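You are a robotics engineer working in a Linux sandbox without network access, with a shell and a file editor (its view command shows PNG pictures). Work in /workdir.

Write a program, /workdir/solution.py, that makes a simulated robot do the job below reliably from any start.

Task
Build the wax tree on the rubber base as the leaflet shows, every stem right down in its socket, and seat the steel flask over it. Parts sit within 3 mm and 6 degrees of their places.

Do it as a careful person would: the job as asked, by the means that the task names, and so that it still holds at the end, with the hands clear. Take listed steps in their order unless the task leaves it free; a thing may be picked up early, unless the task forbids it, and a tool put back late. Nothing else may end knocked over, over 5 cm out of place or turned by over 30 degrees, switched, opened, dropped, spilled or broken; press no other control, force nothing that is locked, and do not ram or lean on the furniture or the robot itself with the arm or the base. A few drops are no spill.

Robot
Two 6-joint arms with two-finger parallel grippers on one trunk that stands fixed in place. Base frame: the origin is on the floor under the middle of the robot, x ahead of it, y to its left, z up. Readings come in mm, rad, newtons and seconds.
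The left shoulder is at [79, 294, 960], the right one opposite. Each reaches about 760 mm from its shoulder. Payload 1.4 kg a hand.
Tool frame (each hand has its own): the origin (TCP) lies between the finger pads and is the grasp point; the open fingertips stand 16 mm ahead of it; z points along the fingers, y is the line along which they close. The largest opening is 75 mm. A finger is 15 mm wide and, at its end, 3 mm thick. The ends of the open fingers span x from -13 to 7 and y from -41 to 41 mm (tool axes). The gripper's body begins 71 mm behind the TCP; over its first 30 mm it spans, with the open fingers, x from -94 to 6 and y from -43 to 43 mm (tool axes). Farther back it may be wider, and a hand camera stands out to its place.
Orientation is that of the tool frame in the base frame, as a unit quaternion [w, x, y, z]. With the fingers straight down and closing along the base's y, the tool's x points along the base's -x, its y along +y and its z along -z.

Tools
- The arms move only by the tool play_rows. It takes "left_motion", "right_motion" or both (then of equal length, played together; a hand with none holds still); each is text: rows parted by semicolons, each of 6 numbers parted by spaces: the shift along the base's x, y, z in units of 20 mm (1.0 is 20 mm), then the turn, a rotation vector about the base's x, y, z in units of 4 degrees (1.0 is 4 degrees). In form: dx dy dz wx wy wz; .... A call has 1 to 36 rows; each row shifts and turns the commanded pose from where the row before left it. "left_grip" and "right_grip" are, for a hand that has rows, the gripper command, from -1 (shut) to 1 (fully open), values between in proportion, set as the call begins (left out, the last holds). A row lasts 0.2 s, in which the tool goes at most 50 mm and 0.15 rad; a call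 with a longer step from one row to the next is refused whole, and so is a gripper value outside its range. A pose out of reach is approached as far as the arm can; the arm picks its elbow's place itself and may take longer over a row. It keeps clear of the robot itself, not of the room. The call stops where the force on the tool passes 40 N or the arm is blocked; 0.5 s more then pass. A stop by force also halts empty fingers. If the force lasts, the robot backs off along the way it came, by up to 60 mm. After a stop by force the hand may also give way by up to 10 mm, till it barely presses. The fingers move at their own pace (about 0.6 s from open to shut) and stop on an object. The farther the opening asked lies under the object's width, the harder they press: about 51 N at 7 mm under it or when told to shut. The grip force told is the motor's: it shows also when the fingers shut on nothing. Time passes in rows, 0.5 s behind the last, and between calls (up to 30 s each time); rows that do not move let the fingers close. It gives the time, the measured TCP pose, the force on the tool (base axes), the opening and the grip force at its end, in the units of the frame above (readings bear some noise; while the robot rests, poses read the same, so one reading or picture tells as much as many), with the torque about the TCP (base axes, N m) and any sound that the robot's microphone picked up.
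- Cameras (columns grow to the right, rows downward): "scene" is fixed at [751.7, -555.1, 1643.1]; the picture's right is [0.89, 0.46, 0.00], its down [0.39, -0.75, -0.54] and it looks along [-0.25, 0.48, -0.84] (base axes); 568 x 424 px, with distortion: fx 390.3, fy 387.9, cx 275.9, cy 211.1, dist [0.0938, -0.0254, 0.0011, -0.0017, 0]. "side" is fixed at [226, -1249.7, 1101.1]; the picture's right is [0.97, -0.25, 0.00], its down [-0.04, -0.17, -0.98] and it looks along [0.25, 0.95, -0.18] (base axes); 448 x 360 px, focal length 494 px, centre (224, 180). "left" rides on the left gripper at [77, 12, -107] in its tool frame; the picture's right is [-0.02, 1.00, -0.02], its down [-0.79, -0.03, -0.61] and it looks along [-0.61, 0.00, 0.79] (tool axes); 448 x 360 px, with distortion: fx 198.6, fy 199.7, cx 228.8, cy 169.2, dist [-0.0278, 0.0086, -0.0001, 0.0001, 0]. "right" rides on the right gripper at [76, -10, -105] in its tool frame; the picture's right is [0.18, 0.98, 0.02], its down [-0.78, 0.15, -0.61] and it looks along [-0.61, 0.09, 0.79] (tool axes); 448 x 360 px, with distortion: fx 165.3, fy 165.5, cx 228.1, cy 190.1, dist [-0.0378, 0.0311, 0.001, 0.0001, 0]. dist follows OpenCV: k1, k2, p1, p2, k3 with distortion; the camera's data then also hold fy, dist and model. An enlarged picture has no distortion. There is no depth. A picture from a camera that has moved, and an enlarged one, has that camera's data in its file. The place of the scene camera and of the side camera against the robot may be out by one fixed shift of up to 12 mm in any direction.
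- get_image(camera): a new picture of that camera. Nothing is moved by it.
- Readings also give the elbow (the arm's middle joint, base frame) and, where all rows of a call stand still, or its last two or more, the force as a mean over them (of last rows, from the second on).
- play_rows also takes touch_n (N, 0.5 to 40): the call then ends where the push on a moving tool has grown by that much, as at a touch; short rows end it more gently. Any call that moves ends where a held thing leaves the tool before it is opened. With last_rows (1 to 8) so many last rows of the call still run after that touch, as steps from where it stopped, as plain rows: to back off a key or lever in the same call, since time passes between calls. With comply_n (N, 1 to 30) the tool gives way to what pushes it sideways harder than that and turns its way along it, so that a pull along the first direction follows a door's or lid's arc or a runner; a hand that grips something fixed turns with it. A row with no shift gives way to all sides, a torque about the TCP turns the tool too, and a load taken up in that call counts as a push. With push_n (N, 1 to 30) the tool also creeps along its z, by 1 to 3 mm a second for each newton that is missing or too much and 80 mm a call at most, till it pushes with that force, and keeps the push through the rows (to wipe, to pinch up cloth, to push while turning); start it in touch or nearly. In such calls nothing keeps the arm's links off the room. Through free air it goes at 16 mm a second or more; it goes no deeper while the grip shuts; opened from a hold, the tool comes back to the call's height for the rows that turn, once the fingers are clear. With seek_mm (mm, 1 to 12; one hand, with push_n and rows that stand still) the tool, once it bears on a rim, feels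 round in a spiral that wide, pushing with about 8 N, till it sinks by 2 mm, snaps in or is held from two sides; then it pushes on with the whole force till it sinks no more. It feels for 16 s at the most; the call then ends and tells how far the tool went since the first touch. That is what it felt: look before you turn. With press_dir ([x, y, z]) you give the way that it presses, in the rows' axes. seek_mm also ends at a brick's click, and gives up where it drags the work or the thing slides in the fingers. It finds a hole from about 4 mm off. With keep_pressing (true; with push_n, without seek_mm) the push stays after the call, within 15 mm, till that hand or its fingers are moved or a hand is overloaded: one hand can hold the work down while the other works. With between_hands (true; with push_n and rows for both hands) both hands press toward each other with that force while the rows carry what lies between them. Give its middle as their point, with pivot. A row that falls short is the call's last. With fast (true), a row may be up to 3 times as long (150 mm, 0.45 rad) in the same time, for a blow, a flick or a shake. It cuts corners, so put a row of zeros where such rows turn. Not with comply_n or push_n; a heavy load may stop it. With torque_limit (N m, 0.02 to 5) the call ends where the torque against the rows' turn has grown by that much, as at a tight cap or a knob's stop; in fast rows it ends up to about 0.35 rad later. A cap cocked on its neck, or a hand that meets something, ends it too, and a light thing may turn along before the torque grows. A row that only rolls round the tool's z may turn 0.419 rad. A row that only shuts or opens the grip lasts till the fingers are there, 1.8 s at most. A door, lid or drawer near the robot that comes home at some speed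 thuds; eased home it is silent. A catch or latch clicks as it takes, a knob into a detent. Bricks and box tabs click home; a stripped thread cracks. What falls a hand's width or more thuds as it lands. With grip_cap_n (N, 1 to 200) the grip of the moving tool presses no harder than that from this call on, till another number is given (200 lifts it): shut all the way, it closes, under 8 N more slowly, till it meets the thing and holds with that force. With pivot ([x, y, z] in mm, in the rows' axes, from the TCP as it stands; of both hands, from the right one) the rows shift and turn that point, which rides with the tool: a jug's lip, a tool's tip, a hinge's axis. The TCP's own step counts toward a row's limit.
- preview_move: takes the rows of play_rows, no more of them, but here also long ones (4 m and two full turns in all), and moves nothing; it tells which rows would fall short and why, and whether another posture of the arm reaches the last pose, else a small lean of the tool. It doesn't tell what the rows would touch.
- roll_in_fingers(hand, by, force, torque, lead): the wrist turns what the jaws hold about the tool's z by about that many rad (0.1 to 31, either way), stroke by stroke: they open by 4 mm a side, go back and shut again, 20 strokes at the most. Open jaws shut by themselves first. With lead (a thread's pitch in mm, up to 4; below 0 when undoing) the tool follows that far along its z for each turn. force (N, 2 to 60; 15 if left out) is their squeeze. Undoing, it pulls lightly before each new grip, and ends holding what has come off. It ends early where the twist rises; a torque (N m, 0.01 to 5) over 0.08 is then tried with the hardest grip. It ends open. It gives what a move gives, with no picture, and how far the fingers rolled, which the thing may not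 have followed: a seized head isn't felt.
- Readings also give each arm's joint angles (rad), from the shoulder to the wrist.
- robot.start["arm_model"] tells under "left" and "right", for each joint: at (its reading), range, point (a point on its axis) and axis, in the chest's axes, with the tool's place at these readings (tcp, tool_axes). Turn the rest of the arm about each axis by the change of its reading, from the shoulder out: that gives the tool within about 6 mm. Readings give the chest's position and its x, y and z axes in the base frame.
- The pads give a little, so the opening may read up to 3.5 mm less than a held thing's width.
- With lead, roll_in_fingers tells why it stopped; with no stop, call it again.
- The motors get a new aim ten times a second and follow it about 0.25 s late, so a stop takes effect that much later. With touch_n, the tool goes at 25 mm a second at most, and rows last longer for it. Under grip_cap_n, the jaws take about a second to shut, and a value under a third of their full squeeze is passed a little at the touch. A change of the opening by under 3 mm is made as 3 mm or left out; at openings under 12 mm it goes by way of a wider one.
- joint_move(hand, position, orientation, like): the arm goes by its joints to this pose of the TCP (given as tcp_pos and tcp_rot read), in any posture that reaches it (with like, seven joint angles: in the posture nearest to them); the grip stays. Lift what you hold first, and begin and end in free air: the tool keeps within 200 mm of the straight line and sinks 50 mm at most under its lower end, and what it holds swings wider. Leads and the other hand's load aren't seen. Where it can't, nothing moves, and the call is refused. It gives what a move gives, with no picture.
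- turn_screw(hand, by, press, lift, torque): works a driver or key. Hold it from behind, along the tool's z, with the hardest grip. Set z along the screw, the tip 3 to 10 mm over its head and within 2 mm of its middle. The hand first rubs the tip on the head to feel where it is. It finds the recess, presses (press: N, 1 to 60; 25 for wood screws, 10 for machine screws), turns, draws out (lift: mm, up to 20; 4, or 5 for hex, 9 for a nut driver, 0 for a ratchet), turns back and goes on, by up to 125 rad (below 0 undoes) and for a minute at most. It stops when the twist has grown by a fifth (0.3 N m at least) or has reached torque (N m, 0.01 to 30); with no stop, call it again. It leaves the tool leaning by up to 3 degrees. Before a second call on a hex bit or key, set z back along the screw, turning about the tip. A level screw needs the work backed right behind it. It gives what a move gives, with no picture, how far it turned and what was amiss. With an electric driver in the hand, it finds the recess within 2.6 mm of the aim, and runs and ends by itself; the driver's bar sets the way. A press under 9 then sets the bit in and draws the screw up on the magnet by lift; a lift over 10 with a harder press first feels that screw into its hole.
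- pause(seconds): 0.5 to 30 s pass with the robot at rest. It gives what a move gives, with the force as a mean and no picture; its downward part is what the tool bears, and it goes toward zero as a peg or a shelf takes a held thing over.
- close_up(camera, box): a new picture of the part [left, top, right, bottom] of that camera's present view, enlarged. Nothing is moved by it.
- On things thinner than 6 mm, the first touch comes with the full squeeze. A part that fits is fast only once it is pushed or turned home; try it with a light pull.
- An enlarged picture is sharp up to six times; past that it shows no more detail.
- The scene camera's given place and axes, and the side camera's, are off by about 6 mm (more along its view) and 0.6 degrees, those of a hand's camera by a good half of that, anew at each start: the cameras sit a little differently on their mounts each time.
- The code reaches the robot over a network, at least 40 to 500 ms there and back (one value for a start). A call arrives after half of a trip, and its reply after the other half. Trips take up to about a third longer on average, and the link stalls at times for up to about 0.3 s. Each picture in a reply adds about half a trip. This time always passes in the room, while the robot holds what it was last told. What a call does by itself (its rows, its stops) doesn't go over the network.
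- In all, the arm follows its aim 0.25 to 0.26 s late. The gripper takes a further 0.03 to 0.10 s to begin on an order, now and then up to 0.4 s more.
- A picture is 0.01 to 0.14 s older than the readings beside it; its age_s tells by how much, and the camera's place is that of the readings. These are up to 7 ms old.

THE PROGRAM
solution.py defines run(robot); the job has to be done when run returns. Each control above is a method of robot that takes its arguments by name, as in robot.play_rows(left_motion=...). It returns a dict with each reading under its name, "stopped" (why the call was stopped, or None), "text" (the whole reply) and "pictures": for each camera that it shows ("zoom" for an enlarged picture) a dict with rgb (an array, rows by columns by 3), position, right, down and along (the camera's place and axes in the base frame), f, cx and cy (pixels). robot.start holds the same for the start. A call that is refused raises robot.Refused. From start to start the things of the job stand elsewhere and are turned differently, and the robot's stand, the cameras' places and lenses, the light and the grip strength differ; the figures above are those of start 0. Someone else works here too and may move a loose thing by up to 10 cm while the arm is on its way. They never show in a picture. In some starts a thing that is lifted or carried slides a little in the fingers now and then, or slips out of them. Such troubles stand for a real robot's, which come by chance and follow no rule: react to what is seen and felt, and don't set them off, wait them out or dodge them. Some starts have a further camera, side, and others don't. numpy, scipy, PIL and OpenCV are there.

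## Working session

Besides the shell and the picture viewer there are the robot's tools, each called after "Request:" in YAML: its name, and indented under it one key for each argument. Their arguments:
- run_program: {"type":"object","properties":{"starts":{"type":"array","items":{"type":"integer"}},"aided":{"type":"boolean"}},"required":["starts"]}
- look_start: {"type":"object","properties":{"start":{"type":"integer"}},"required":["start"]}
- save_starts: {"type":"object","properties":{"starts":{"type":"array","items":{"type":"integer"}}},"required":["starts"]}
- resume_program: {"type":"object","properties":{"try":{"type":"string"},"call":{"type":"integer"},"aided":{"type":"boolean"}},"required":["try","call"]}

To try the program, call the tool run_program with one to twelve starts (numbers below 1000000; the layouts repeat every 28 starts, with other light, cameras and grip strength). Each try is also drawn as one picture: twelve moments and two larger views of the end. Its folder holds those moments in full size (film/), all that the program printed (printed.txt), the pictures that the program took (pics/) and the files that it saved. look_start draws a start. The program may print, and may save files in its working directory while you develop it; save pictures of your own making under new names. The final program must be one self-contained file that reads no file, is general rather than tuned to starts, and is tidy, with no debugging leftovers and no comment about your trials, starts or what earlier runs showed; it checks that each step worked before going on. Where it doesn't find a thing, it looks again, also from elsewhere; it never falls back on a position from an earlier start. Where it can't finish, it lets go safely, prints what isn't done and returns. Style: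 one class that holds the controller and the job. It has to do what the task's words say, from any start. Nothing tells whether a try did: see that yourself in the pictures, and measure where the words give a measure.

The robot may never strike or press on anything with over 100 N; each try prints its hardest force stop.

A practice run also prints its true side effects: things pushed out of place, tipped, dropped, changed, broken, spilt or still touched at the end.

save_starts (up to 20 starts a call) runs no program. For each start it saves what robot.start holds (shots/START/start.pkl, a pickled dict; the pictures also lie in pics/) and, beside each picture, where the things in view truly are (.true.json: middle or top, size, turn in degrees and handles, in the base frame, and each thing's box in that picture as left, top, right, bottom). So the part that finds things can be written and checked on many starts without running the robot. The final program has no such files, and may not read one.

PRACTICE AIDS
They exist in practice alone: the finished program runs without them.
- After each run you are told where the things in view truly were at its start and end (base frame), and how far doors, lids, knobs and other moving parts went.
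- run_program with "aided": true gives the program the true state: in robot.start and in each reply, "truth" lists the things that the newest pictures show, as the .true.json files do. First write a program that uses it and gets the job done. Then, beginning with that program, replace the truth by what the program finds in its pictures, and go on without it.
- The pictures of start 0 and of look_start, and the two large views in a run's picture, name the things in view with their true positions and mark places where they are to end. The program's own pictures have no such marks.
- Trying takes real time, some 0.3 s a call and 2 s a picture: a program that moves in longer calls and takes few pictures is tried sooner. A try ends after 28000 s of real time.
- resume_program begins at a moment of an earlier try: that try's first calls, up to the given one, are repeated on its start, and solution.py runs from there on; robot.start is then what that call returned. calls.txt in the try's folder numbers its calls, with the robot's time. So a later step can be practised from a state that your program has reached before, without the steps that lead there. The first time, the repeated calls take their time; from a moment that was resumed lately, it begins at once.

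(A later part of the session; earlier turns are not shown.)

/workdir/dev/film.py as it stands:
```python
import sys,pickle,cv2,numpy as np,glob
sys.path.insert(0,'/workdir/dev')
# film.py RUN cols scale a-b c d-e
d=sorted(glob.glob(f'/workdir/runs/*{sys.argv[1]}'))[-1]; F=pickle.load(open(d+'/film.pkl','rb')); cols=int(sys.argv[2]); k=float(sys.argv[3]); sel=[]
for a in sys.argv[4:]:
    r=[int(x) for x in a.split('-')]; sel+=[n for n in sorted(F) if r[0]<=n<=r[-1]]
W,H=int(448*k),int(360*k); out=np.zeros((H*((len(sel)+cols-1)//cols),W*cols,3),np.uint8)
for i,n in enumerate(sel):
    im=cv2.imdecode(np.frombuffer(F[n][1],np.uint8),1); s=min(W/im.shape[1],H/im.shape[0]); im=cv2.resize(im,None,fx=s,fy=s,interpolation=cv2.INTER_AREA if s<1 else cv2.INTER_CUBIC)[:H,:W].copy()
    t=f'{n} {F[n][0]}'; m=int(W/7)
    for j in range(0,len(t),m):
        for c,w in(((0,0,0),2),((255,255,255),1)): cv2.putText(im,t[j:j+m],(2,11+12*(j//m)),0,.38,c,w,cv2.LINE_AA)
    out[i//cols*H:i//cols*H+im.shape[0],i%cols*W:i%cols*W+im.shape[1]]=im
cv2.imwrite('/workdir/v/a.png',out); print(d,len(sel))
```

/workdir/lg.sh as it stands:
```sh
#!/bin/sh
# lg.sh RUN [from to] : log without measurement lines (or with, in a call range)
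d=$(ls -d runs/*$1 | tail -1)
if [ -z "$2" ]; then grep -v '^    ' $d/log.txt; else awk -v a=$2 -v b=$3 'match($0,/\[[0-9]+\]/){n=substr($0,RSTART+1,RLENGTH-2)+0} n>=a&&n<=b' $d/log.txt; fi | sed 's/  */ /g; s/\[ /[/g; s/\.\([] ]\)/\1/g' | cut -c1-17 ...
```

Request:
run_program:
  starts: [12,47,17,18,22,24,31,35,41]

```text
start 12: the program ran to its end; ended at 218 s after 196 calls; force stops 1, the hardest at 42 N; side effects: none; picture: runs/033_start12/film.png
truly, at the start (base frame, mm): rubber sprue base middle [507.0, -103.0, 759.0], turned 35.0 degrees; square wax sprue middle [647.0, -180.0, 816.0], turned 160.0 degrees; wax sprue hub middle [556.0, -283.0, 765.0], turned 125.0 degrees; signet ring pattern middle [774.0, -168.0, 751.0], turned -70.0 degrees; signet ring pattern middle [630.0, -85.0, 751.0], turned 79.0 degrees; signet ring pattern middle [477.0, 0.0, 767.0], turned -79.0 degrees; signet ring pattern middle [800.0, 141.0, 751.0], turned 153.0 degrees; wax sprue hub middle [513.0, -405.0, 765.0], turned -87.0 degrees; wide band pattern middle [603.0, 162.0, 772.0], turned -155.0 degrees; wide band pattern middle [581.0, 124.0, 772.0], turned 28.0 degrees; wide band pattern middle [648.0, 137.0, 772.0], turned -87.0 degrees; wide band pattern middle [605.0, 60.0, 772.0], turned -35.0 degrees; wax sprue hub middle [417.0, -236.0, 765.0], turned -29.0 degrees; solitaire pattern middle [560.0, 86.0, 773.0], turned -96.0 degrees; solitaire pattern middle [627.0, 99.0, 773.0], turned -153.0 degrees; solitaire pattern middle [538.0, 47.0, 773.0], turned 105.0 degrees
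truly, at the end (base frame, mm): rubber sprue base middle [507.0, -103.0, 759.0], turned 35.0 degrees; square wax sprue middle [647.0, -180.0, 816.0], turned 160.0 degrees; wax sprue hub middle [556.0, -283.0, 765.0], turned 125.0 degrees; signet ring pattern middle [774.0, -168.0, 751.0], turned -70.0 degrees; signet ring pattern middle [630.0, -85.0, 751.0], turned 79.0 degrees; signet ring pattern middle [477.0, 0.0, 767.0], turned -79.0 degrees; signet ring pattern middle [800.0, 141.0, 751.0], turned 153.0 degrees; wax sprue hub middle [513.0, -405.0, 765.0], turned -87.0 degrees; wide band pattern middle [603.0, 162.0, 772.0], turned -155.0 degrees; wide band pattern middle [581.0, 124.0, 772.0], turned 28.0 degrees; wide band pattern middle [648.0, 137.0, 772.0], turned -87.0 degrees; wide band pattern middle [605.0, 60.0, 772.0], turned -35.0 degrees; wax sprue hub middle [417.0, -236.0, 765.0], turned -29.0 degrees; solitaire pattern middle [560.0, 86.0, 773.0], turned -96.0 degrees; solitaire pattern middle [627.0, 99.0, 773.0], turned -153.0 degrees; solitaire pattern middle [538.0, 47.0, 773.0], turned 105.0 degrees
seated 0 calls 196 time 266 wait 237

start 47: the program ran to its end; ended at 286 s after 198 calls; force stops 0; side effects: none; picture: runs/033_start47/film.png
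truly, at the start (base frame, mm): rubber sprue base middle [511.0, 6.0, 761.0], turned 19.0 degrees; square wax sprue middle [710.0, -184.0, 818.0], turned -158.0 degrees; wax sprue hub middle [477.0, -124.0, 767.0], turned -7.0 degrees; signet ring pattern middle [750.0, 68.0, 753.0], turned 58.0 degrees; signet ring pattern middle [669.0, 76.0, 753.0], turned 146.0 degrees; signet ring pattern middle [695.0, 231.0, 753.0], turned 125.0 degrees; signet ring pattern middle [365.0, -133.0, 753.0], turned -100.0 degrees; wax sprue hub middle [467.0, -325.0, 767.0], turned 57.0 degrees; wide band pattern middle [549.0, 262.0, 774.0], turned -67.0 degrees; wide band pattern middle [568.0, 161.0, 774.0], turned 69.0 degrees; wide band pattern middle [520.0, 179.0, 774.0], turned 34.0 degrees; wide band pattern middle [583.0, 203.0, 774.0], turned -157.0 degrees; wax sprue hub middle [630.0, -235.0, 767.0], turned 92.0 degrees; solitaire pattern middle [598.0, 244.0, 775.0], turned 25.0 degrees; solitaire pattern middle [553.0, 120.0, 775.0], turned 142.0 degrees; solitaire pattern middle [504.0, 138.0, 775.0], turned 18.0 degrees
truly, at the end (base frame, mm): rubber sprue base middle [511.0, 6.0, 761.0], turned 19.0 degrees; square wax sprue middle [710.0, -184.0, 818.0], turned -158.0 degrees; wax sprue hub middle [477.0, -124.0, 767.0], turned -7.0 degrees; signet ring pattern middle [632.0, 133.0, 753.0], turned 70.0 degrees; signet ring pattern middle [653.0, 74.0, 753.0], turned 149.0 degrees; signet ring pattern middle [695.0, 231.0, 753.0], turned 125.0 degrees; signet ring pattern middle [365.0, -133.0, 753.0], turned -100.0 degrees; wax sprue hub middle [467.0, -325.0, 767.0], turned 57.0 degrees; wide band pattern middle [537.0, 255.0, 774.0], turned -75.0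 degrees; wide band pattern middle [540.0, 153.0, 774.0], turned 60.0 degrees; wide band pattern middle [494.0, 178.0, 774.0], turned 25.0 degrees; wide band pattern middle [561.0, 192.0, 774.0], turned -166.0 degrees; wax sprue hub middle [630.0, -235.0, 767.0], turned 92.0 degrees; solitaire pattern middle [582.0, 231.0, 775.0], turned 17.0 degrees; solitaire pattern middle [517.0, 114.0, 775.0], turned 127.0 degrees; solitaire pattern middle [473.0, 139.0, 775.0], turned 10.0 degrees
seated 0 calls 198 time 326 wait 290

start 17: the program ran to its end; ended at 218 s after 196 calls; force stops 0; side effects: none; picture: runs/033_start17/film.png
truly, at the start (base frame, mm): rubber sprue base middle [601.0, -151.0, 759.0], turned -101.0 degrees; square wax sprue middle [533.0, -290.0, 817.0], turned 146.0 degrees; wax sprue hub middle [517.0, -419.0, 765.0], turned 57.0 degrees; signet ring pattern middle [672.0, 35.0, 752.0], turned 62.0 degrees; signet ring pattern middle [499.0, -155.0, 752.0], turned 22.0 degrees; signet ring pattern middle [729.0, 212.0, 752.0], turned 139.0 degrees; signet ring pattern middle [604.0, -45.0, 752.0], turned -70.0 degrees; wax sprue hub middle [433.0, -252.0, 765.0], turned 114.0 degrees; wide band pattern middle [526.0, 117.0, 773.0], turned -31.0 degrees; wide band pattern middle [578.0, 162.0, 773.0], turned -71.0 degrees; wide band pattern middle [527.0, 73.0, 773.0], turned 121.0 degrees; wide band pattern middle [578.0, 118.0, 773.0], turned -1.0 degrees; wax sprue hub middle [427.0, -123.0, 765.0], turned 139.0 degrees; solitaire pattern middle [526.0, 161.0, 773.0], turned 96.0 degrees; solitaire pattern middle [527.0, 29.0, 773.0], turned 106.0 degrees; solitaire pattern middle [579.0, 74.0, 773.0], turned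 16.0 degrees
truly, at the end (base frame, mm): rubber sprue base middle [601.0, -151.0, 759.0], turned -101.0 degrees; square wax sprue middle [533.0, -290.0, 817.0], turned 146.0 degrees; wax sprue hub middle [517.0, -419.0, 765.0], turned 57.0 degrees; signet ring pattern middle [637.0, 90.0, 752.0], turned 102.0 degrees; signet ring pattern middle [499.0, -155.0, 752.0], turned 22.0 degrees; signet ring pattern middle [686.0, 229.0, 752.0], turned -154.0 degrees; signet ring pattern middle [604.0, -45.0, 752.0], turned -70.0 degrees; wax sprue hub middle [433.0, -252.0, 765.0], turned 114.0 degrees; wide band pattern middle [578.0, 162.0, 773.0], turned -71.0 degrees; wide band pattern middle [526.0, 73.0, 773.0], turned 121.0 degrees; wide band pattern middle [577.0, 119.0, 773.0], turned 3.0 degrees; wax sprue hub middle [427.0, -123.0, 765.0], turned 139.0 degrees; solitaire pattern middle [526.0, 161.0, 773.0], turned 96.0 degrees; solitaire pattern middle [527.0, 29.0, 773.0], turned 106.0 degrees; solitaire pattern middle [578.0, 74.0, 773.0], turned 16.0 degrees; solitaire pattern middle [579.0, 30.0, 773.0], turned -36.0 degrees
seated 0 calls 196 time 279 wait 248

start 18: the program ran to its end; ended at 290 s after 428 calls; force stops 0; side effects: none; picture: runs/033_start18/film.png
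truly, at the start (base frame, mm): rubber sprue base middle [499.0, -88.0, 745.0], turned 155.0 degrees; square wax sprue middle [614.0, -119.0, 803.0], turned 118.0 degrees; wax sprue hub middle [390.0, -207.0, 751.0], turned 123.0 degrees; signet ring pattern middle [564.0, 246.0, 738.0], turned 151.0 degrees; signet ring pattern middle [690.0, 43.0, 738.0], turned 145.0 degrees; signet ring pattern middle [514.0, -186.0, 738.0], turned -24.0 degrees; signet ring pattern middle [633.0, -18.0, 738.0], turned 139.0 degrees; wax sprue hub middle [644.0, -222.0, 751.0], turned -16.0 degrees; wide band pattern middle [541.0, 161.0, 759.0], turned -99.0 degrees; wide band pattern middle [522.0, 121.0, 759.0], turned -81.0 degrees; wide band pattern middle [504.0, 81.0, 759.0], turned -18.0 degrees; wide band pattern middle [457.0, 103.0, 759.0], turned 161.0 degrees; wax sprue hub middle [508.0, -282.0, 751.0], turned 167.0 degrees; solitaire pattern middle [559.0, 201.0, 760.0], turned 50.0 degrees; solitaire pattern middle [511.0, 223.0, 760.0], turned 177.0 degrees; solitaire pattern middle [493.0, 183.0, 760.0], turned -99.0 degrees
truly, at the end (base frame, mm): rubber sprue base middle [455.0, -6.0, 745.0], turned 156.0 degrees; square wax sprue middle [614.0, -119.0, 803.0], turned 118.0 degrees; wax sprue hub middle [390.0, -207.0, 751.0], turned 123.0 degrees; signet ring pattern middle [564.0, 246.0, 738.0], turned 151.0 degrees; signet ring pattern middle [669.0, 51.0, 748.0], turned -90.0 degrees; signet ring pattern middle [514.0, -186.0, 738.0], turned -24.0 degrees; signet ring pattern middle [633.0, -18.0, 738.0], turned 139.0 degrees; wax sprue hub middle [644.0, -222.0, 751.0], turned -16.0 degrees; wide band pattern middle [541.0, 161.0, 759.0], turned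 -99.0 degrees; wide band pattern middle [522.0, 121.0, 759.0], turned -81.0 degrees; wide band pattern middle [504.0, 81.0, 759.0], turned -18.0 degrees; wide band pattern middle [457.0, 103.0, 759.0], turned 161.0 degrees; wax sprue hub middle [508.0, -282.0, 751.0], turned 167.0 degrees; solitaire pattern middle [559.0, 201.0, 760.0], turned 50.0 degrees; solitaire pattern middle [511.0, 223.0, 760.0], turned 177.0 degrees; solitaire pattern middle [493.0, 183.0, 760.0], turned -99.0 degrees
seated 0 calls 428 time 442 wait 382

start 22: the program ran to its end; ended at 124 s after 121 calls; force stops 0; side effects: none; picture: runs/033_start22/film.png
truly, at the start (base frame, mm): rubber sprue base middle [537.0, 75.0, 752.0], turned -84.0 degrees; square wax sprue middle [596.0, -150.0, 810.0], turned 101.0 degrees; wax sprue hub middle [456.0, -279.0, 758.0], turned -75.0 degrees; signet ring pattern middle [397.0, -81.0, 745.0], turned 43.0 degrees; signet ring pattern middle [442.0, 28.0, 745.0], turned -52.0 degrees; signet ring pattern middle [358.0, 367.0, 745.0], turned -27.0 degrees; signet ring pattern middle [377.0, 81.0, 745.0], turned 10.0 degrees; wax sprue hub middle [489.0, -126.0, 758.0], turned 82.0 degrees; wide band pattern middle [499.0, 313.0, 766.0], turned 128.0 degrees; wide band pattern middle [506.0, 270.0, 766.0], turned 14.0 degrees; wide band pattern middle [573.0, 192.0, 766.0], turned -129.0 degrees; wide band pattern middle [522.0, 183.0, 766.0], turned 91.0 degrees; wax sprue hub middle [430.0, -164.0, 758.0], turned -41.0 degrees; solitaire pattern middle [550.0, 322.0, 767.0], turned 114.0 degrees; solitaire pattern middle [557.0, 279.0, 767.0], turned -44.0 degrees; solitaire pattern middle [565.0, 235.0, 767.0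], turned -108.0 degrees
truly, at the end (base frame, mm): rubber sprue base middle [537.0, 75.0, 752.0], turned -84.0 degrees; square wax sprue middle [596.0, -150.0, 810.0], turned 101.0 degrees; wax sprue hub middle [456.0, -279.0, 758.0], turned -75.0 degrees; signet ring pattern middle [397.0, -81.0, 745.0], turned 43.0 degrees; signet ring pattern middle [442.0, 28.0, 745.0], turned -52.0 degrees; signet ring pattern middle [358.0, 367.0, 745.0], turned -27.0 degrees; signet ring pattern middle [377.0, 81.0, 745.0], turned 10.0 degrees; wax sprue hub middle [489.0, -126.0, 758.0], turned 82.0 degrees; wide band pattern middle [499.0, 313.0, 766.0], turned 128.0 degrees; wide band pattern middle [506.0, 270.0, 766.0], turned 14.0 degrees; wide band pattern middle [573.0, 192.0, 766.0], turned -129.0 degrees; wide band pattern middle [522.0, 183.0, 766.0], turned 91.0 degrees; wax sprue hub middle [430.0, -164.0, 758.0], turned -41.0 degrees; solitaire pattern middle [550.0, 322.0, 767.0], turned 114.0 degrees; solitaire pattern middle [557.0, 279.0, 767.0], turned -44.0 degrees; solitaire pattern middle [565.0, 235.0, 767.0], turned -108.0 degrees
seated 0 calls 121 time 166 wait 145

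start 24: the program ran to its end; ended at 132 s after 153 calls; force stops 0; side effects: none; picture: runs/033_start24/film.png
truly, at the start (base frame, mm): rubber sprue base middle [698.0, 8.0, 759.0], turned -46.0 degrees; square wax sprue middle [755.0, -217.0, 817.0], turned 137.0 degrees; wax sprue hub middle [583.0, -21.0, 765.0], turned 15.0 degrees; signet ring pattern middle [401.0, 106.0, 752.0], turned 28.0 degrees; signet ring pattern middle [510.0, 299.0, 752.0], turned 25.0 degrees; signet ring pattern middle [633.0, 264.0, 752.0], turned -23.0 degrees; signet ring pattern middle [665.0, -102.0, 752.0], turned 43.0 degrees; wax sprue hub middle [613.0, -160.0, 765.0], turned -173.0 degrees; wide band pattern middle [622.0, 115.0, 773.0], turned 130.0 degrees; wide band pattern middle [528.0, 208.0, 773.0], turned -19.0 degrees; wide band pattern middle [523.0, 140.0, 773.0], turned 167.0 degrees; wide band pattern middle [555.0, 109.0, 773.0], turned 54.0 degrees; wax sprue hub middle [468.0, -96.0, 765.0], turned 175.0 degrees; solitaire pattern middle [586.0, 78.0, 774.0], turned 79.0 degrees; solitaire pattern middle [559.0, 177.0, 774.0], turned -79.0 degrees; solitaire pattern middle [591.0, 146.0, 774.0], turned 14.0 degrees
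truly, at the end (base frame, mm): rubber sprue base middle [698.0, 8.0, 759.0], turned -46.0 degrees; square wax sprue middle [755.0, -217.0, 817.0], turned 137.0 degrees; wax sprue hub middle [583.0, -21.0, 765.0], turned 15.0 degrees; signet ring pattern middle [401.0, 106.0, 752.0], turned 28.0 degrees; signet ring pattern middle [510.0, 299.0, 752.0], turned 25.0 degrees; signet ring pattern middle [633.0, 264.0, 752.0], turned -23.0 degrees; wax sprue hub middle [613.0, -160.0, 765.0], turned -173.0 degrees; wide band pattern middle [622.0, 115.0, 773.0], turned 130.0 degrees; wide band pattern middle [528.0, 208.0, 773.0], turned -19.0 degrees; wide band pattern middle [523.0, 140.0, 773.0], turned 167.0 degrees; wide band pattern middle [555.0, 109.0, 773.0], turned 54.0 degrees; wax sprue hub middle [468.0, -96.0, 765.0], turned 175.0 degrees; solitaire pattern middle [586.0, 78.0, 774.0], turned 79.0 degrees; solitaire pattern middle [559.0, 177.0, 774.0], turned -79.0 degrees; solitaire pattern middle [591.0, 146.0, 774.0], turned 14.0 degrees; solitaire pattern middle [492.0, 171.0, 774.0], turned -34.0 degrees
seated 0 calls 153 time 196 wait 172

start 31: the program ran to its end; ended at 152 s after 136 calls; force stops 0; side effects: none; picture: runs/033_start31/film.png
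truly, at the start (base frame, mm): rubber sprue base middle [498.0, -154.0, 757.0], turned 48.0 degrees; square wax sprue middle [699.0, -161.0, 815.0], turned -162.0 degrees; wax sprue hub middle [541.0, -378.0, 763.0], turned 88.0 degrees; signet ring pattern middle [682.0, 254.0, 750.0], turned 106.0 degrees; signet ring pattern middle [644.0, -60.0, 750.0], turned 33.0 degrees; signet ring pattern middle [692.0, -26.0, 750.0], turned -17.0 degrees; signet ring pattern middle [620.0, -136.0, 750.0], turned 85.0 degrees; wax sprue hub middle [566.0, -283.0, 763.0], turned 91.0 degrees; wide band pattern middle [449.0, 200.0, 771.0], turned -77.0 degrees; wide band pattern middle [472.0, 162.0, 771.0], turned -68.0 degrees; wide band pattern middle [562.0, 114.0, 771.0], turned -23.0 degrees; wide band pattern middle [518.0, 87.0, 771.0], turned -130.0 degrees; wax sprue hub middle [457.0, -260.0, 763.0], turned 19.0 degrees; solitaire pattern middle [493.0, 227.0, 772.0], turned -141.0 degrees; solitaire pattern middle [516.0, 189.0, 772.0], turned -5.0 degrees; solitaire pattern middle [539.0, 152.0, 772.0], turned -22.0 degrees
truly, at the end (base frame, mm): rubber sprue base middle [498.0, -154.0, 757.0], turned 48.0 degrees; square wax sprue middle [699.0, -161.0, 815.0], turned -162.0 degrees; wax sprue hub middle [541.0, -378.0, 763.0], turned 88.0 degrees; signet ring pattern middle [682.0, 254.0, 750.0], turned 106.0 degrees; signet ring pattern middle [644.0, -60.0, 750.0], turned 33.0 degrees; signet ring pattern middle [692.0, -26.0, 750.0], turned -17.0 degrees; signet ring pattern middle [620.0, -136.0, 750.0], turned 85.0 degrees; wax sprue hub middle [566.0, -283.0, 763.0], turned 91.0 degrees; wide band pattern middle [449.0, 200.0, 771.0], turned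 -77.0 degrees; wide band pattern middle [472.0, 162.0, 771.0], turned -68.0 degrees; wide band pattern middle [562.0, 114.0, 771.0], turned -23.0 degrees; wide band pattern middle [518.0, 87.0, 771.0], turned -130.0 degrees; wax sprue hub middle [457.0, -260.0, 763.0], turned 19.0 degrees; solitaire pattern middle [493.0, 227.0, 772.0], turned -141.0 degrees; solitaire pattern middle [516.0, 189.0, 772.0], turned -5.0 degrees; solitaire pattern middle [539.0, 152.0, 772.0], turned -22.0 degrees
seated 0 calls 136 time 204 wait 180

start 35: the program ran to its end; ended at 130 s after 121 calls; force stops 0; side effects: none; picture: runs/033_start35/film.png
truly, at the start (base frame, mm): rubber sprue base middle [545.0, -57.0, 756.0], turned -71.0 degrees; square wax sprue middle [378.0, -163.0, 814.0], turned -179.0 degrees; wax sprue hub middle [265.0, 119.0, 762.0], turned -142.0 degrees; signet ring pattern middle [392.0, 182.0, 749.0], turned 153.0 degrees; signet ring pattern middle [407.0, 43.0, 749.0], turned -132.0 degrees; signet ring pattern middle [571.0, 166.0, 749.0], turned 2.0 degrees; signet ring pattern middle [235.0, -51.0, 749.0], turned 150.0 degrees; wax sprue hub middle [348.0, -67.0, 762.0], turned -19.0 degrees; wide band pattern middle [496.0, 299.0, 770.0], turned 55.0 degrees; wide band pattern middle [536.0, 163.0, 770.0], turned 180.0 degrees; wide band pattern middle [544.0, 251.0, 770.0], turned -93.0 degrees; wide band pattern middle [485.0, 168.0, 770.0], turned 101.0 degrees; wax sprue hub middle [386.0, -225.0, 762.0], turned 92.0 degrees; solitaire pattern middle [548.0, 295.0, 771.0], turned 36.0 degrees; solitaire pattern middle [488.0, 212.0, 771.0], turned 69.0 degrees; solitaire pattern middle [540.0, 207.0, 771.0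], turned 38.0 degrees
truly, at the end (base frame, mm): rubber sprue base middle [545.0, -57.0, 756.0], turned -71.0 degrees; square wax sprue middle [378.0, -163.0, 814.0], turned -179.0 degrees; wax sprue hub middle [265.0, 119.0, 762.0], turned -142.0 degrees; signet ring pattern middle [392.0, 182.0, 749.0], turned 153.0 degrees; signet ring pattern middle [407.0, 43.0, 749.0], turned -132.0 degrees; signet ring pattern middle [571.0, 166.0, 749.0], turned 2.0 degrees; signet ring pattern middle [235.0, -51.0, 749.0], turned 150.0 degrees; wax sprue hub middle [348.0, -67.0, 762.0], turned -19.0 degrees; wide band pattern middle [496.0, 299.0, 770.0], turned 55.0 degrees; wide band pattern middle [536.0, 163.0, 770.0], turned 180.0 degrees; wide band pattern middle [544.0, 251.0, 770.0], turned -93.0 degrees; wide band pattern middle [485.0, 168.0, 770.0], turned 101.0 degrees; wax sprue hub middle [386.0, -225.0, 762.0], turned 92.0 degrees; solitaire pattern middle [548.0, 295.0, 771.0], turned 36.0 degrees; solitaire pattern middle [488.0, 212.0, 771.0], turned 69.0 degrees; solitaire pattern middle [540.0, 207.0, 771.0], turned 38.0 degrees
seated 0 calls 121 time 165 wait 146

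start 41: the program ran to its end; ended at 76 s after 119 calls; force stops 0; side effects: none; picture: runs/033_start41/film.png
truly, at the start (base frame, mm): rubber sprue base middle [335.0, -91.0, 748.0], turned -17.0 degrees; square wax sprue middle [504.0, -250.0, 806.0], turned 169.0 degrees; wax sprue hub middle [319.0, -245.0, 754.0], turned -127.0 degrees; signet ring pattern middle [324.0, 232.0, 741.0], turned -134.0 degrees; signet ring pattern middle [337.0, 38.0, 741.0], turned -139.0 degrees; signet ring pattern middle [492.0, -97.0, 741.0], turned -31.0 degrees; signet ring pattern middle [329.0, 105.0, 741.0], turned -48.0 degrees; wax sprue hub middle [476.0, -176.0, 754.0], turned 88.0 degrees; wide band pattern middle [542.0, 92.0, 762.0], turned 59.0 degrees; wide band pattern middle [485.0, 131.0, 762.0], turned 176.0 degrees; wide band pattern middle [490.0, 87.0, 762.0], turned -87.0 degrees; wide band pattern middle [546.0, 49.0, 762.0], turned 140.0 degrees; wax sprue hub middle [243.0, -239.0, 754.0], turned -107.0 degrees; solitaire pattern middle [495.0, 43.0, 763.0], turned 145.0 degrees; solitaire pattern middle [537.0, 136.0, 763.0], turned 16.0 degrees; solitaire pattern middle [481.0, 174.0, 763.0], turned 135.0 degrees
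truly, at the end (base frame, mm): rubber sprue base middle [335.0, -91.0, 748.0], turned -17.0 degrees; square wax sprue middle [504.0, -250.0, 806.0], turned 169.0 degrees; wax sprue hub middle [319.0, -245.0, 754.0], turned -127.0 degrees; signet ring pattern middle [324.0, 232.0, 741.0], turned -134.0 degrees; signet ring pattern middle [337.0, 38.0, 741.0], turned -139.0 degrees; signet ring pattern middle [492.0, -97.0, 741.0], turned -31.0 degrees; signet ring pattern middle [329.0, 105.0, 741.0], turned -48.0 degrees; wax sprue hub middle [476.0, -176.0, 754.0], turned 88.0 degrees; wide band pattern middle [542.0, 92.0, 762.0], turned 59.0 degrees; wide band pattern middle [485.0, 131.0, 762.0], turned 176.0 degrees; wide band pattern middle [490.0, 87.0, 762.0], turned -87.0 degrees; wide band pattern middle [546.0, 49.0, 762.0], turned 140.0 degrees; wax sprue hub middle [243.0, -239.0, 754.0], turned -107.0 degrees; solitaire pattern middle [495.0, 43.0, 763.0], turned 145.0 degrees; solitaire pattern middle [537.0, 136.0, 763.0], turned 16.0 degrees; solitaire pattern middle [481.0, 174.0, 763.0], turned 135.0 degrees
seated 0 calls 119 time 148 wait 124
```

```bash
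cd /workdir && for s in 12 47 17 18 22 24 31 35 41; do echo "== $s"; ./lg.sh 033_start$s | grep -v -E "^ (turn|ck|fit)" | awk '/^ dock/{d=$0; n++; next} {if(n) print d" x"n; n=0; print}' | head -32 | cut -c1-150; done
```

```text
== 12
missing [] unsure []
far [(array([769., -162., 742]), inf), (array([793., 148., 742]), np.float64(42.8))]
DRAW signet ring [793 148 742] left 0.0 [-1 -0.1 0.3 2.5 -0.3 25.6] pitch 33 [-72 19 0]
 dock [158] 0 [-1.9 -10.9 -2.9] [2 -2 1] F [-1 -1 6] x19
TROUBLE the left hand does not get round the signet ring
far [(array([772., -164., 741]), inf), (array([798., 145., 741]), np.float64(74.7))]
DRAW signet ring [798 145 741] left 0.0 [-1 -0.1 0.3 2.7 1.8 21.5] pitch 26 [-8 29 0]
 dock [186] 9 [-3.2 -18.8 -2.4] [2 -0 0] F [-5 1 10] x8
TROUBLE the left hand does not get round the signet ring
far [(array([772., -164., 742]), inf), (array([799., 145., 742]), np.float64(80.6))]
DRAW signet ring [799 145 742] left 0.0 [-1 -0.1 0.3 2.7 1.8 21.5] pitch 26 [0 30 0]
 dock [193] 0 [8.6 0.3 -38.2] [-1 0 -0] F [-11 -1 12] x1
[194] !! ["left joints allow a turn about the tool's z of: [3.491, -0.524]", 'stops so far: 1, the hardest at 42 N', 'stopped in row 4 (left hand): th
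TROUBLE the left arm was stopped: stopped in row 4 (left hand): the force on the tool passed its limit at 42 N (the readings are from after the stop);
signets [array([628., -81., 743]), array([474., 4., 758]), array([772., -165., 743]), array([799., 146., 743])]
== 47
MISTAKE sprue [713 -186 819]
missing [] unsure []
far [(array([754., 66., 753]), np.float64(27.5)), (array([673., 74., 753]), np.float64(-6.8)), (array([699., 230., 753]), np.float64(-3.5))]
DRAW signet ring [754 66 753] left 0.0 [-0.3 0.5 0.8 3.2 -1.3 17 ] pitch 29 [-53 53 0]
 dock [136] 0 [-0.8 2.3 2.3] [-1 0 1] F [-3 1 2] x3
 drawn [5.6 -2.1 6.9] [3 -1 -0]
SEARCH signet ring
far [(array([702., 114., 753]), np.float64(-2.8)), (array([672., 75., 753]), np.float64(-7.3)), (array([699., 230., 753]), np.float64(-3.6))]
DRAW signet ring [702 114 753] left 0.0 [-0.3 0.7 0.6 2.4 0.1 15.9] pitch 40 [-72 19 0]
 dock [167] 0 [-3.8 2.6 0.1] [2 -3 -5] F [-0 0 1] x6
 drawn [2.3 -2.6 1.6] [3 -0 -1]
SEARCH signet ring
far [(array([672., 74., 753]), np.float64(-6.1)), (array([699., 229., 753]), np.float64(-3.7))]
DRAW signet ring [672 74 753] left 0.0 [0.9 0.4 -0.1 3.2 -1.3 17 ] pitch 36 [-72 -19 0]
 dock [187] 0 [-0.6 1.1 0.9] [4 3 -0] F [-3 0 2] x3
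 drawn [9 -2.1 12.9] [3 -1 1]
SEARCH signet ring
signets [array([636., 131., 753]), array([656., 72., 753]), array([699., 229., 753]), array([367., -135., 753])]
== 17
MISTAKE hub [524 -413 764]
MISTAKE solitaire [531 34 773]
MISTAKE hub [557 -422 763]
missing [] unsure ['hub']
far [(array([668., 36., 752]), np.float64(5.9)), (array([725., 213., 752]), np.float64(-4.5))]
DRAW signet ring [668 36 752] left 0.0 [-0.3 0.7 0.6 2.4 0.1 15.9] pitch 40 [-37 65 0]
 dock [163] 0 [-1.5 1.3 -0.8] [-0 0 -0] F [-4 0 1] x5
 drawn [5.6 -4.7 6.4] [3 -1 -1]
SEARCH signet ring
far [(array([726., 215., 752]), np.float64(-3.6))]
DRAW signet ring [726 215 752] left 0.0 [-0.1 0.8 0.5 2.4 0.1 15.9] pitch 40 [-72 19 0]
 dock [189] 0 [-3.1 0.6 -0.6] [-0 -4 -3] F [-4 1 0] x4
 drawn [5.1 -0.3 4.4] [3 -0 0]
SEARCH signet ring
far []
signets [array([633., 97., 753]), array([601., -44., 753]), array([503., -150., 753]), array([683., 238., 753])]
== 18
MISTAKE solitaire [479 142 752]
MISTAKE wide band [461 102 751]
MISTAKE solitaire [562 202 752]
MISTAKE wide band [527 122 751]
MISTAKE solitaire [515 223 752]
MISTAKE hub [516 -277 726]
MISTAKE signet ring [520 -180 713]
MISTAKE wide band [552 66 733]
MISTAKE solitaire [606 197 735]
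MISTAKE signet ring [542 -200 712]
MISTAKE wide band [588 151 733]
MISTAKE solitaire [555 215 734]
MISTAKE wide band [564 100 733]
MISTAKE wide band [569 109 733]
MISTAKE solitaire [606 195 735]
MISTAKE flask [685 -361 784]
MISTAKE wide band [574 158 737]
MISTAKE wide band [557 114 737]
MISTAKE signet ring [573 252 717]
MISTAKE base [504 -84 725]
MISTAKE wide band [536 73 743]
missing ['base'] unsure ['flask', 'hub', 'hub', 'signet ring', 'wide band']
far [(array([694., 47., 722]), np.float64(7.2))]
DRAW signet ring [694 47 722] left 0.0 [-1 0.1 -0 2.6 1.5 17 ] pitch 35 [-72 -19 0]
 dock [241] 0 [20.1 11.6 -40.2] [0 2 1] F [-1 -0 1] x1
TROUBLE the signet ring lies otherwise than it seemed
far [(array([693., 47., 722]), np.float64(7.8))]
DRAW signet ring [693 47 722] left 0.0 [-1 0.2 -0.2 2.7 2.6 17.4] pitch 30 [-72 -19 0]
 dock [247] 0 [20.9 9.6 -35.8] [-0 2 1] F [-5 1 2] x1
TROUBLE the signet ring lies otherwise than it seemed
far [(array([691., 46., 724]), np.float64(8.9))]
DRAW signet ring [691 46 724] left 0.0 [0.9 0.4 -0.1 3.2 -1.3 17 ] pitch 37 [-72 -19 0]
== 22
MISTAKE solitaire [559 326 770]
MISTAKE solitaire [559 326 770]
missing [] unsure []
far []
signets [array([363., 369., 747]), array([381., 82., 747]), array([446., 29., 747]), array([401., -80., 747])]
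costs [1000] [1000]
TROUBLE no hand can take the flask
costs [1000] [1000]
TROUBLE no hand can take the flask
costs [1000] [1000]
TROUBLE no hand can take the flask
costs [1000] [1000]
TROUBLE no hand can take the flask
costs [1000] [1000]
TROUBLE no hand can take the flask
== 24
MISTAKE solitaire [581 154 777]
missing [] unsure []
far []
signets [array([624., 271., 749]), array([394., 111., 749]), array([659., -96., 749]), array([501., 305., 749])]
costs [1000] [1000]
TROUBLE no hand can take the flask
costs [1000] [1000]
TROUBLE no hand can take the flask
costs [1000] [1000]
TROUBLE no hand can take the flask
costs [1000] [1000]
TROUBLE no hand can take the flask
costs [1000] [1000]
TROUBLE no hand can take the flask
== 31
MISTAKE wide band [558 127 763]
MISTAKE solitaire [512 203 764]
MISTAKE wide band [513 100 763]
MISTAKE solitaire [512 202 765]
MISTAKE solitaire [508 120 767]
MISTAKE wide band [532 87 768]
missing [] unsure ['wide band']
far []
signets [array([679., 263., 747]), array([687., -23., 748]), array([639., -57., 747]), array([616., -133., 747])]
== 35
missing [] unsure []
far []
signets [array([402., 42., 748]), array([229., -52., 748]), array([567., 163., 748]), array([387., 181., 748])]
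== 41
MISTAKE wide band [733 262 760]
MISTAKE wide band [740 494 760]
missing [] unsure ['signet ring']
far []
signets [array([486., -95., 739]), array([330., 40., 739]), array([321., 106., 739]), array([316., 234., 739])]
```

```bash
cd /workdir && ./lg.sh 033_start18 0 62 | grep -v "identify.*True" | cut -c1-95 | head -80
```

```text
 [2] identify scene base [500 -57 751] 0.52 False
 [3] identify scene base [744 -542 751] 0.5 False
 [4] identify scene base [345 218 751] 0.3 False
 [5] scene finger q0.85 n498 s0/0 m1 [-0.1 0.3 -20.8 0.5 0 1.3]
 [7] scene finger q0.96 n157 s11/11 m1 [0 -5.8 -0.5 0.8 0.1 -0.3]
 [8] scene finger q0.93 n173 s16/16 m1 [-1.6 -4 -1.1 -0.5 -0.1 0.8]
 [9] scene finger q0.89 n177 s18/18 m1 [-1.4 -3.7 -1.2 -0.5 -0.1 0.7]
 [10] scene finger q0.90 n105 s0/0 m0 [-0.3 0.8 -4.4 -0.1 0.2 0.1]
 [11] identify scene solitaire [824 -240 732] 0.39 False
 [12] scene finger q0.92 n286 s0/0 m0 [-0.1 -0.1 -4.2 0 -0 0.1]
 [13] identify scene hub [801 -207 747] 0.16 False
 [14] scene finger q0.93 n289 s0/0 m0 [0.1 0.2 -4.2 0 0 0 ]
 [15] identify scene sprue [621 -120 809] 0.66 False
 [19] scene finger q0.93 n239 s20/20 m1 [-0.1 -3.4 -0.5 -0.6 -0.1 0.6]
 [20] scene finger q0.99 n118 s0/0 m0 [0.1 -0.2 -2.6 -0.3 -0.2 -0 ]
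 [21] identify scene wide band [535 99 735] 0.98 False
 [22] scene finger q0.94 n83 s0/0 m1 [-3.8 -0.4 8 -0.1 0 0 ]
 [23] scene finger q0.92 n152 s0/0 m0 [-0.9 -0.4 2.4 0 0.1 -0.4]
 [24] identify scene solitaire [504 163 733] 0.92 False
 [25] scene finger q0.89 n198 s0/0 m0 [-0.1 -0.3 1.9 0.1 0.1 -0 ]
 [26] scene finger q0.91 n204 s0/0 m0 [-0.1 -0.1 1.7 0.2 -0.2 0 ]
 [32] left finger q0.83 n228 s0/0 m6 [-5.4 2.8 -1.3 -0.1 0.4 -0 ]
 [33] left wide b q0.86 n66 s0/0 m7 [43.8 5 -8.7 0.9 -4.2 0.2]
 [34] left solita - NO 
 [35] left signet - NO 
 [36] left wide b - NO 
 [37] left solita q0.11 n29 s0/0 m3 NO [2 10.1 5.2 0.6 0.1 1 ]
 [38] left signet - NO 
 [39] left wide b - NO 
 [40] left solita - NO 
 [41] left signet - NO 
 [42] left solita - NO 
MISTAKE solitaire [479 142 752]
 [43] left wide b - NO 
MISTAKE wide band [461 102 751]
 [44] left solita q0.11 n30 s0/0 m3 NO [2.2 9.5 5.2 0.6 -0.2 1.9]
MISTAKE solitaire [562 202 752]
 [45] left wide b - NO 
MISTAKE wide band [527 122 751]
 [46] left solita - NO 
MISTAKE solitaire [515 223 752]
 [48] identify left base [559 -118 738] 0.64 False
 [49] identify left base [642 265 738] None False
 [50] identify left base [638 429 738] 0.11 False
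 [52] identify left wide band [489 395 730] 0.25 False
 [53] left finger q0.95 n90 s0/0 m4 [-0 0.2 12.7 -0.4 -0.2 0.1]
 [54] identify left wide band [632 123 729] None False
 [55] identify left solitaire [449 551 728] 0.28 False
 [56] left finger q0.90 n149 s0/0 m3 [-1.5 -1.9 11.4 -0.7 -0.1 -0.5]
 [57] left finger q0.81 n117 s0/0 m1 [-12.2 8.4 5.4 -0.2 0.4 -1.5]
 [58] left finger q0.83 n127 s0/0 m7 [0.9 -9.4 15.1 0.5 0.2 0.2]
 [59] left finger q0.91 n128 s0/0 m4 [-0 -0.3 12.8 0.5 0.4 0.2]
 [60] identify left hub [437 568 742] 0.16 False
 [61] identify left sprue [396 549 803] 0.2 False
```

```bash
cd /workdir && ./lg.sh 033_start31 24 140 | grep -v -E "identify|finger" | cut -c1-85 | head -64 | paste - - | column -t -s$'\t' | cut -c1-170
```

```text
bash: column: command not found
```

```bash
cd /workdir && ./lg.sh 033_start31 24 140 | grep -E -B1 "MISTAKE" | grep -v "^--" | cut -c1-85; for s in 47 17 22; do ./lg.sh 033_start$s 24 140 | grep -E -B1 "MISTAKE" | grep -v -E "^--|MIST" | cut -c1-85; done; python3 dev/film.py 033_start31 3 0.7 $(./lg.sh 033_start31 24 140 | grep -B1 MISTAKE | grep -oE "^ \[[0-9]+" | tr -d ' [' | awk '{print $1"-"$1}')
```

```text
 [50] left wide b q0.07 n10 s0/0 m1 NO [-0 2 3.2 0.1 0.1 0.7]
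MISTAKE wide band [558 127 763]
MISTAKE solitaire [512 203 764]
 [51] left wide b - NO 
MISTAKE wide band [513 100 763]
MISTAKE solitaire [512 202 765]
 [95] scene solita - NO 
MISTAKE solitaire [508 120 767]
 [98] scene wide b - NO 
MISTAKE wide band [532 87 768]
 [58] right sprue q0.53 n130 s0/0 m1 NO [0.1 1.2 0.7 0.1 -0 -1.2]
 [62] right hub - NO 
 [63] right solita q0.09 n17 s0/0 m2 NO [1.9 1.2 1.8 0.1 -0.1 0.4]
 [82] scene hub - NO 
 [31] left wide b q0.96 n111 s0/0 m3 [0.1 -5.5 1.3 -0 -0.6 -0.5]
/workdir/runs/033_start31 4
```

View /workdir/v/a.png

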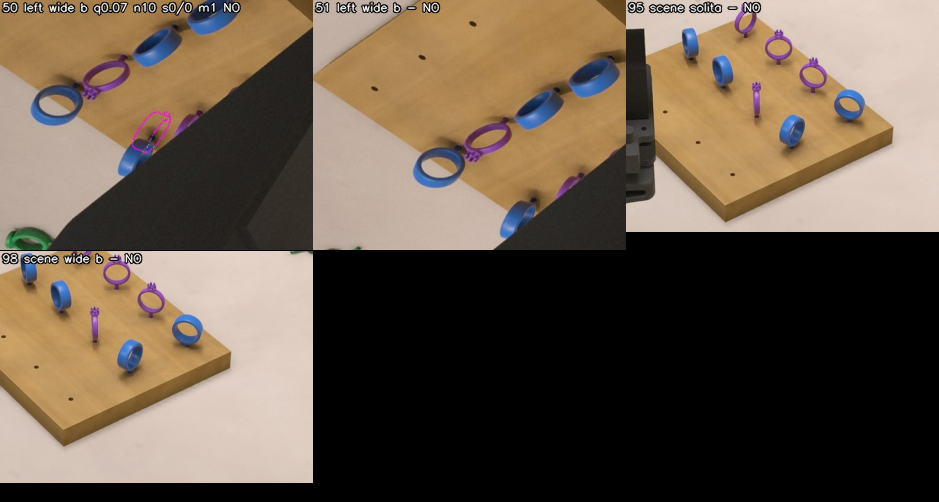

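```bash
cd /workdir && ./lg.sh 033_start31 0 58 | grep -v "identify.*False" | awk '/identify/{print "   id",$4,$5,$6,$7,$8; next} {printf "%s", $0; if($0!~/finger/)print ""}' | cut -c1-125
```

```text
 [2] scene finger q0.98 n722 s0/0 m0 [-0 -0 4.6 0.2 -0.3 -0.1]   id base [490 -144 751] 0.98
 [3] scene finger q0.98 n636 s0/0 m0 [-0 -0 0.9 0.1 -0 -0.2]   id flask [691 -325 817] 0.98
 [5] scene finger q0.92 n122 s13/13 m1 [0.5 -4.9 -0.2 0.1 0.1 -0.6]   id signet ring [676 262 745]
 [6] scene finger q0.95 n154 s11/11 m0 [-0 -3.6 -0.8 -0.5 -0 0 ]   id signet ring [684 -22 746]
 [7] scene finger q0.96 n162 s16/16 m1 [0.4 -3.8 -0.7 -0.5 0 -0.5]   id signet ring [638 -55 746]
 [8] scene finger q0.92 n163 s21/21 m1 [0.9 -4.8 -0.3 -0.3 0 -0.4]   id signet ring [614 -128 746]
 [10] scene finger q0.93 n69 s0/0 m2 [-15.8 6.7 -4.2 0.3 -0.3 -0.5]   id wide band [442 249 746]
 [12] scene finger q0.95 n96 s0/0 m0 [-0.7 1.4 -2.1 -0.2 -0.4 -0 ]   id wide band [562 167 746]
 [14] scene finger q0.92 n73 s0/0 m0 [0.9 0.9 -3.1 -0.4 -0 -0.1]   id wide band [514 133 746]
 [15] scene finger q0.88 n133 s0/0 m0 [-0.7 -1 -1.3 0.4 0 0 ]   id solitaire [488 288 744] 0.88
 [17] scene finger q0.85 n141 s0/0 m0 [0.1 -4.5 1.8 0.4 0.1 0 ]   id solitaire [514 255 744] 0.85
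 [20] scene finger q0.92 n138 s0/0 m2 [-0.1 17.4 1.9 0.2 0 -0.6]   id solitaire [535 193 744] 0.92
 [21] scene finger q0.87 n139 s0/0 m3 [0 23.7 3.4 0.3 0.1 -0.8]   id solitaire [491 176 744] 0.87
 [30] scene finger q0.95 n377 s0/0 m0 [0.1 0.1 -1.7 0.1 0 -0 ]   id hub [450 -251 759] 0.95
 [31] scene finger q0.94 n383 s0/0 m0 [-0 0 -2.1 0.1 0.1 0 ]   id hub [559 -274 759] 0.94
 [32] scene finger q0.91 n448 s0/0 m0 [0 0 -2 0.1 0.1 -0 ]   id hub [534 -371 759] 0.91
 [40] left finger q0.79 n217 s0/0 m6 [-6.6 -1.1 -1.1 -0.2 0.2 -0.1] [41] left signet q0.75 n79 s0/0 m1* [-8.2 7.5 4.5 0.7 -1.
 [42] left wide b q0.91 n80 s0/0 m21 [35 4.3 -4 -1.7 -3.2 -6.3]
 [43] left solita - NO 
 [44] left signet - NO 
 [45] left wide b q0.07 n10 s0/0 m1 NO [0.6 1 3.5 0.3 0.2 -1.2]
 [46] left solita - NO 
 [47] left signet - NO 
 [48] left wide b - NO 
 [49] left solita - NO 
 [50] left wide b q0.07 n10 s0/0 m1 NO [-0 2 3.2 0.1 0.1 0.7]
MISTAKE wide band [558 127 763]
MISTAKE solitaire [512 203 764]
 [51] left wide b - NO 
MISTAKE wide band [513 100 763]
MISTAKE solitaire [512 202 765]
 [56] left finger q0.76 n30 s18/18 m0 [5.2 2.8 -0.8 0.2 0.4 -0 ]   id wide band [425 556 742]
```

```bash
cd /workdir && ./lg.sh 033_start47 150 198 | grep -E "dock|drawn|DRAW" | cut -c1-100; ./lg.sh 033_start12 | grep -E "dock|!!" | cut -c1-250; ls runs/033_start47/film | tr '\n' ' '; python3 dev/film.py 033_start47 4 0.7 166-167 170-171 186-187 190-191
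```

```text
 dock [152] 0 [-0.8 0.7 -34 ] [-1 0 0] F [-0 0 1]
 dock [155] 9 [2.1 0.3 -0 ] [0 0 0] F [1 0 0]
 dock [158] 9 [4.9 -2.8 -0.2] [-4 5 5] F [2 0 1]
 dock [161] 9 [4.1 0.1 0.9] [-0 0 -0] F [2 0 0]
 dock [164] 9 [1.1 -3 1.9] [3 -3 -6] F [-4 1 1]
 dock [167] 0 [-3.8 2.6 0.1] [2 -3 -5] F [-0 0 1]
 drawn [2.3 -2.6 1.6] [3 -0 -1]
DRAW signet ring [672 74 753] left 0.0 [0.9 0.4 -0.1 3.2 -1.3 17 ] pitch 36 [-72 -19 0]
 dock [181] 0 [-1.3 4.1 -37.6] [-0 0 1] F [0 -0 1]
 dock [184] 9 [-0.6 -1.9 0.6] [0 -0 -1] F [-3 1 0]
 dock [187] 0 [-0.6 1.1 0.9] [4 3 -0] F [-3 0 2]
 drawn [9 -2.1 12.9] [3 -1 1]
 dock [104] 0 [-12.3 5.1 -35.4] [-1 -1 0] F [1 0 0]
 dock [107] 9 [-8.1 4 0.4] [-0 -1 0] F [-2 -1 0]
 dock [110] 9 [-2.3 3.2 -0.6] [-0 -0 -0] F [-8 2 2]
 dock [113] 9 [-0.9 -1.9 -0.8] [0 -0 0] F [0 0 -0]
 dock [116] 0 [-3 -9.9 -0.7] [1 -1 0] F [1 -0 2]
 dock [119] 9 [-1.2 -3.5 -1.3] [0 -0 -0] F [-3 1 1]
 dock [122] 0 [-3.9 -10.2 -0.4] [2 -2 0] F [-0 0 6]
 dock [125] 9 [-0.3 0.9 -0.3] [-0 -0 -0] F [-1 0 0]
 dock [128] 0 [-3.4 -10.4 -1.2] [2 -2 0] F [-1 -1 6]
 dock [131] 9 [-0.8 -0.4 0.5] [0 -0 0] F [-3 1 2]
 dock [134] 0 [-3.6 -11.1 -1.3] [2 -2 0] F [-3 -1 8]
 dock [137] 9 [-2.9 0.4 0.5] [0 -1 0] F [-1 1 4]
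 dock [140] 0 [-5.3 -11.3 -1.3] [2 -2 0] F [-1 -0 6]
 dock [143] 9 [-0.2 1.4 -0.6] [-0 -0 0] F [-1 0 3]
 dock [146] 0 [-2.4 -10.7 -2.5] [2 -2 1] F [-2 -1 8]
 dock [149] 9 [-2.8 0.5 0.4] [0 -1 1] F [-0 1 4]
 dock [152] 0 [-3.9 -12.1 -2.3] [2 -2 0] F [-1 -0 7]
 dock [155] 9 [0.8 -0 -0.7] [1 -0 1] F [-2 0 4]
 dock [158] 0 [-1.9 -10.9 -2.9] [2 -2 1] F [-1 -1 6]
 dock [165] 0 [12.8 -16.6 -35.3] [2 2 0] F [-4 0 2]
 dock [168] 9 [-7.6 -17.8 -0.7] [2 -2 0] F [-6 1 5]
 dock [171] 9 [-6 -18.4 -2.5] [2 -1 0] F [-4 -0 6]
 dock [174] 9 [-6 -18.9 -1.7] [2 -1 -0] F [-4 -0 7]
 dock [177] 9 [-5.1 -19.1 -1.8] [3 -1 0] F [-7 0 8]
 dock [180] 9 [-4.1 -18.7 -2.1] [2 -1 0] F [-2 1 9]
 dock [183] 9 [-3.9 -18.6 -1.8] [2 -1 0] F [-6 2 9]
 dock [186] 9 [-3.2 -18.8 -2.4] [2 -0 0] F [-5 1 10]
 dock [193] 0 [8.6 0.3 -38.2] [-1 0 -0] F [-11 -1 12]
[194] !! ["left joints allow a turn about the tool's z of: [3.491, -0.524]", 'stops so far: 1, the hardest at 42 N', 'stopped in row 4 (left hand): the force on the tool 
00_0s.png 01_17s.png 02_33s.png 03_55s.png 04_71s.png 05_90s.png 06_113s.png 07_137s.png 08_168s.png 09_202s.png 10_240s.png 11_286s.png /workdir/runs/033_start47 8
```

View /workdir/v/a.png

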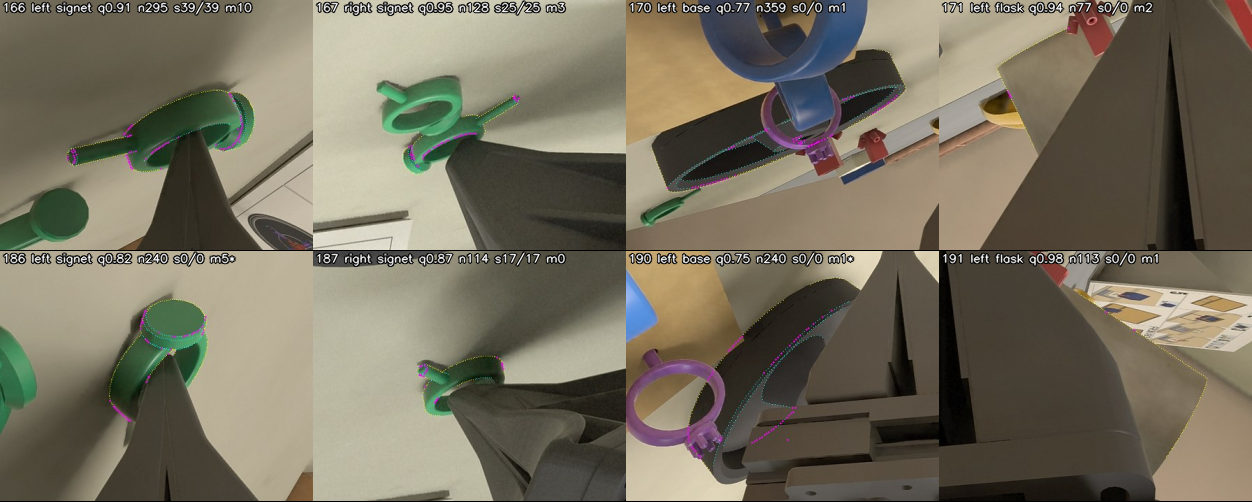

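```bash
cd /workdir && ls runs/033_start12/film runs/033_start12 | tr '\n' ' '; python3 - <<'EOF'
import cv2,glob,numpy as np
F=sorted(glob.glob('/workdir/runs/033_start12/film/*'))
ims=[cv2.imread(F[k]) for k in (0,8,10)]
print(ims[0].shape)
cv2.imwrite('/workdir/v/a.png',np.hstack(ims))
EOF
```

```text
runs/033_start12: arr.pkl calls.txt cases.pkl ck film film.pkl film.png log.txt meas.pkl pics printed.txt solution.py tape.pkl  runs/033_start12/film: 00_0s.png 01_17s.png 02_30s.png 03_49s.png 04_71s.png 05_83s.png 06_107s.png 07_123s.png 08_145s.png 09_175s.png 10_195s.png 11_218s.png (400, 640, 3)
```

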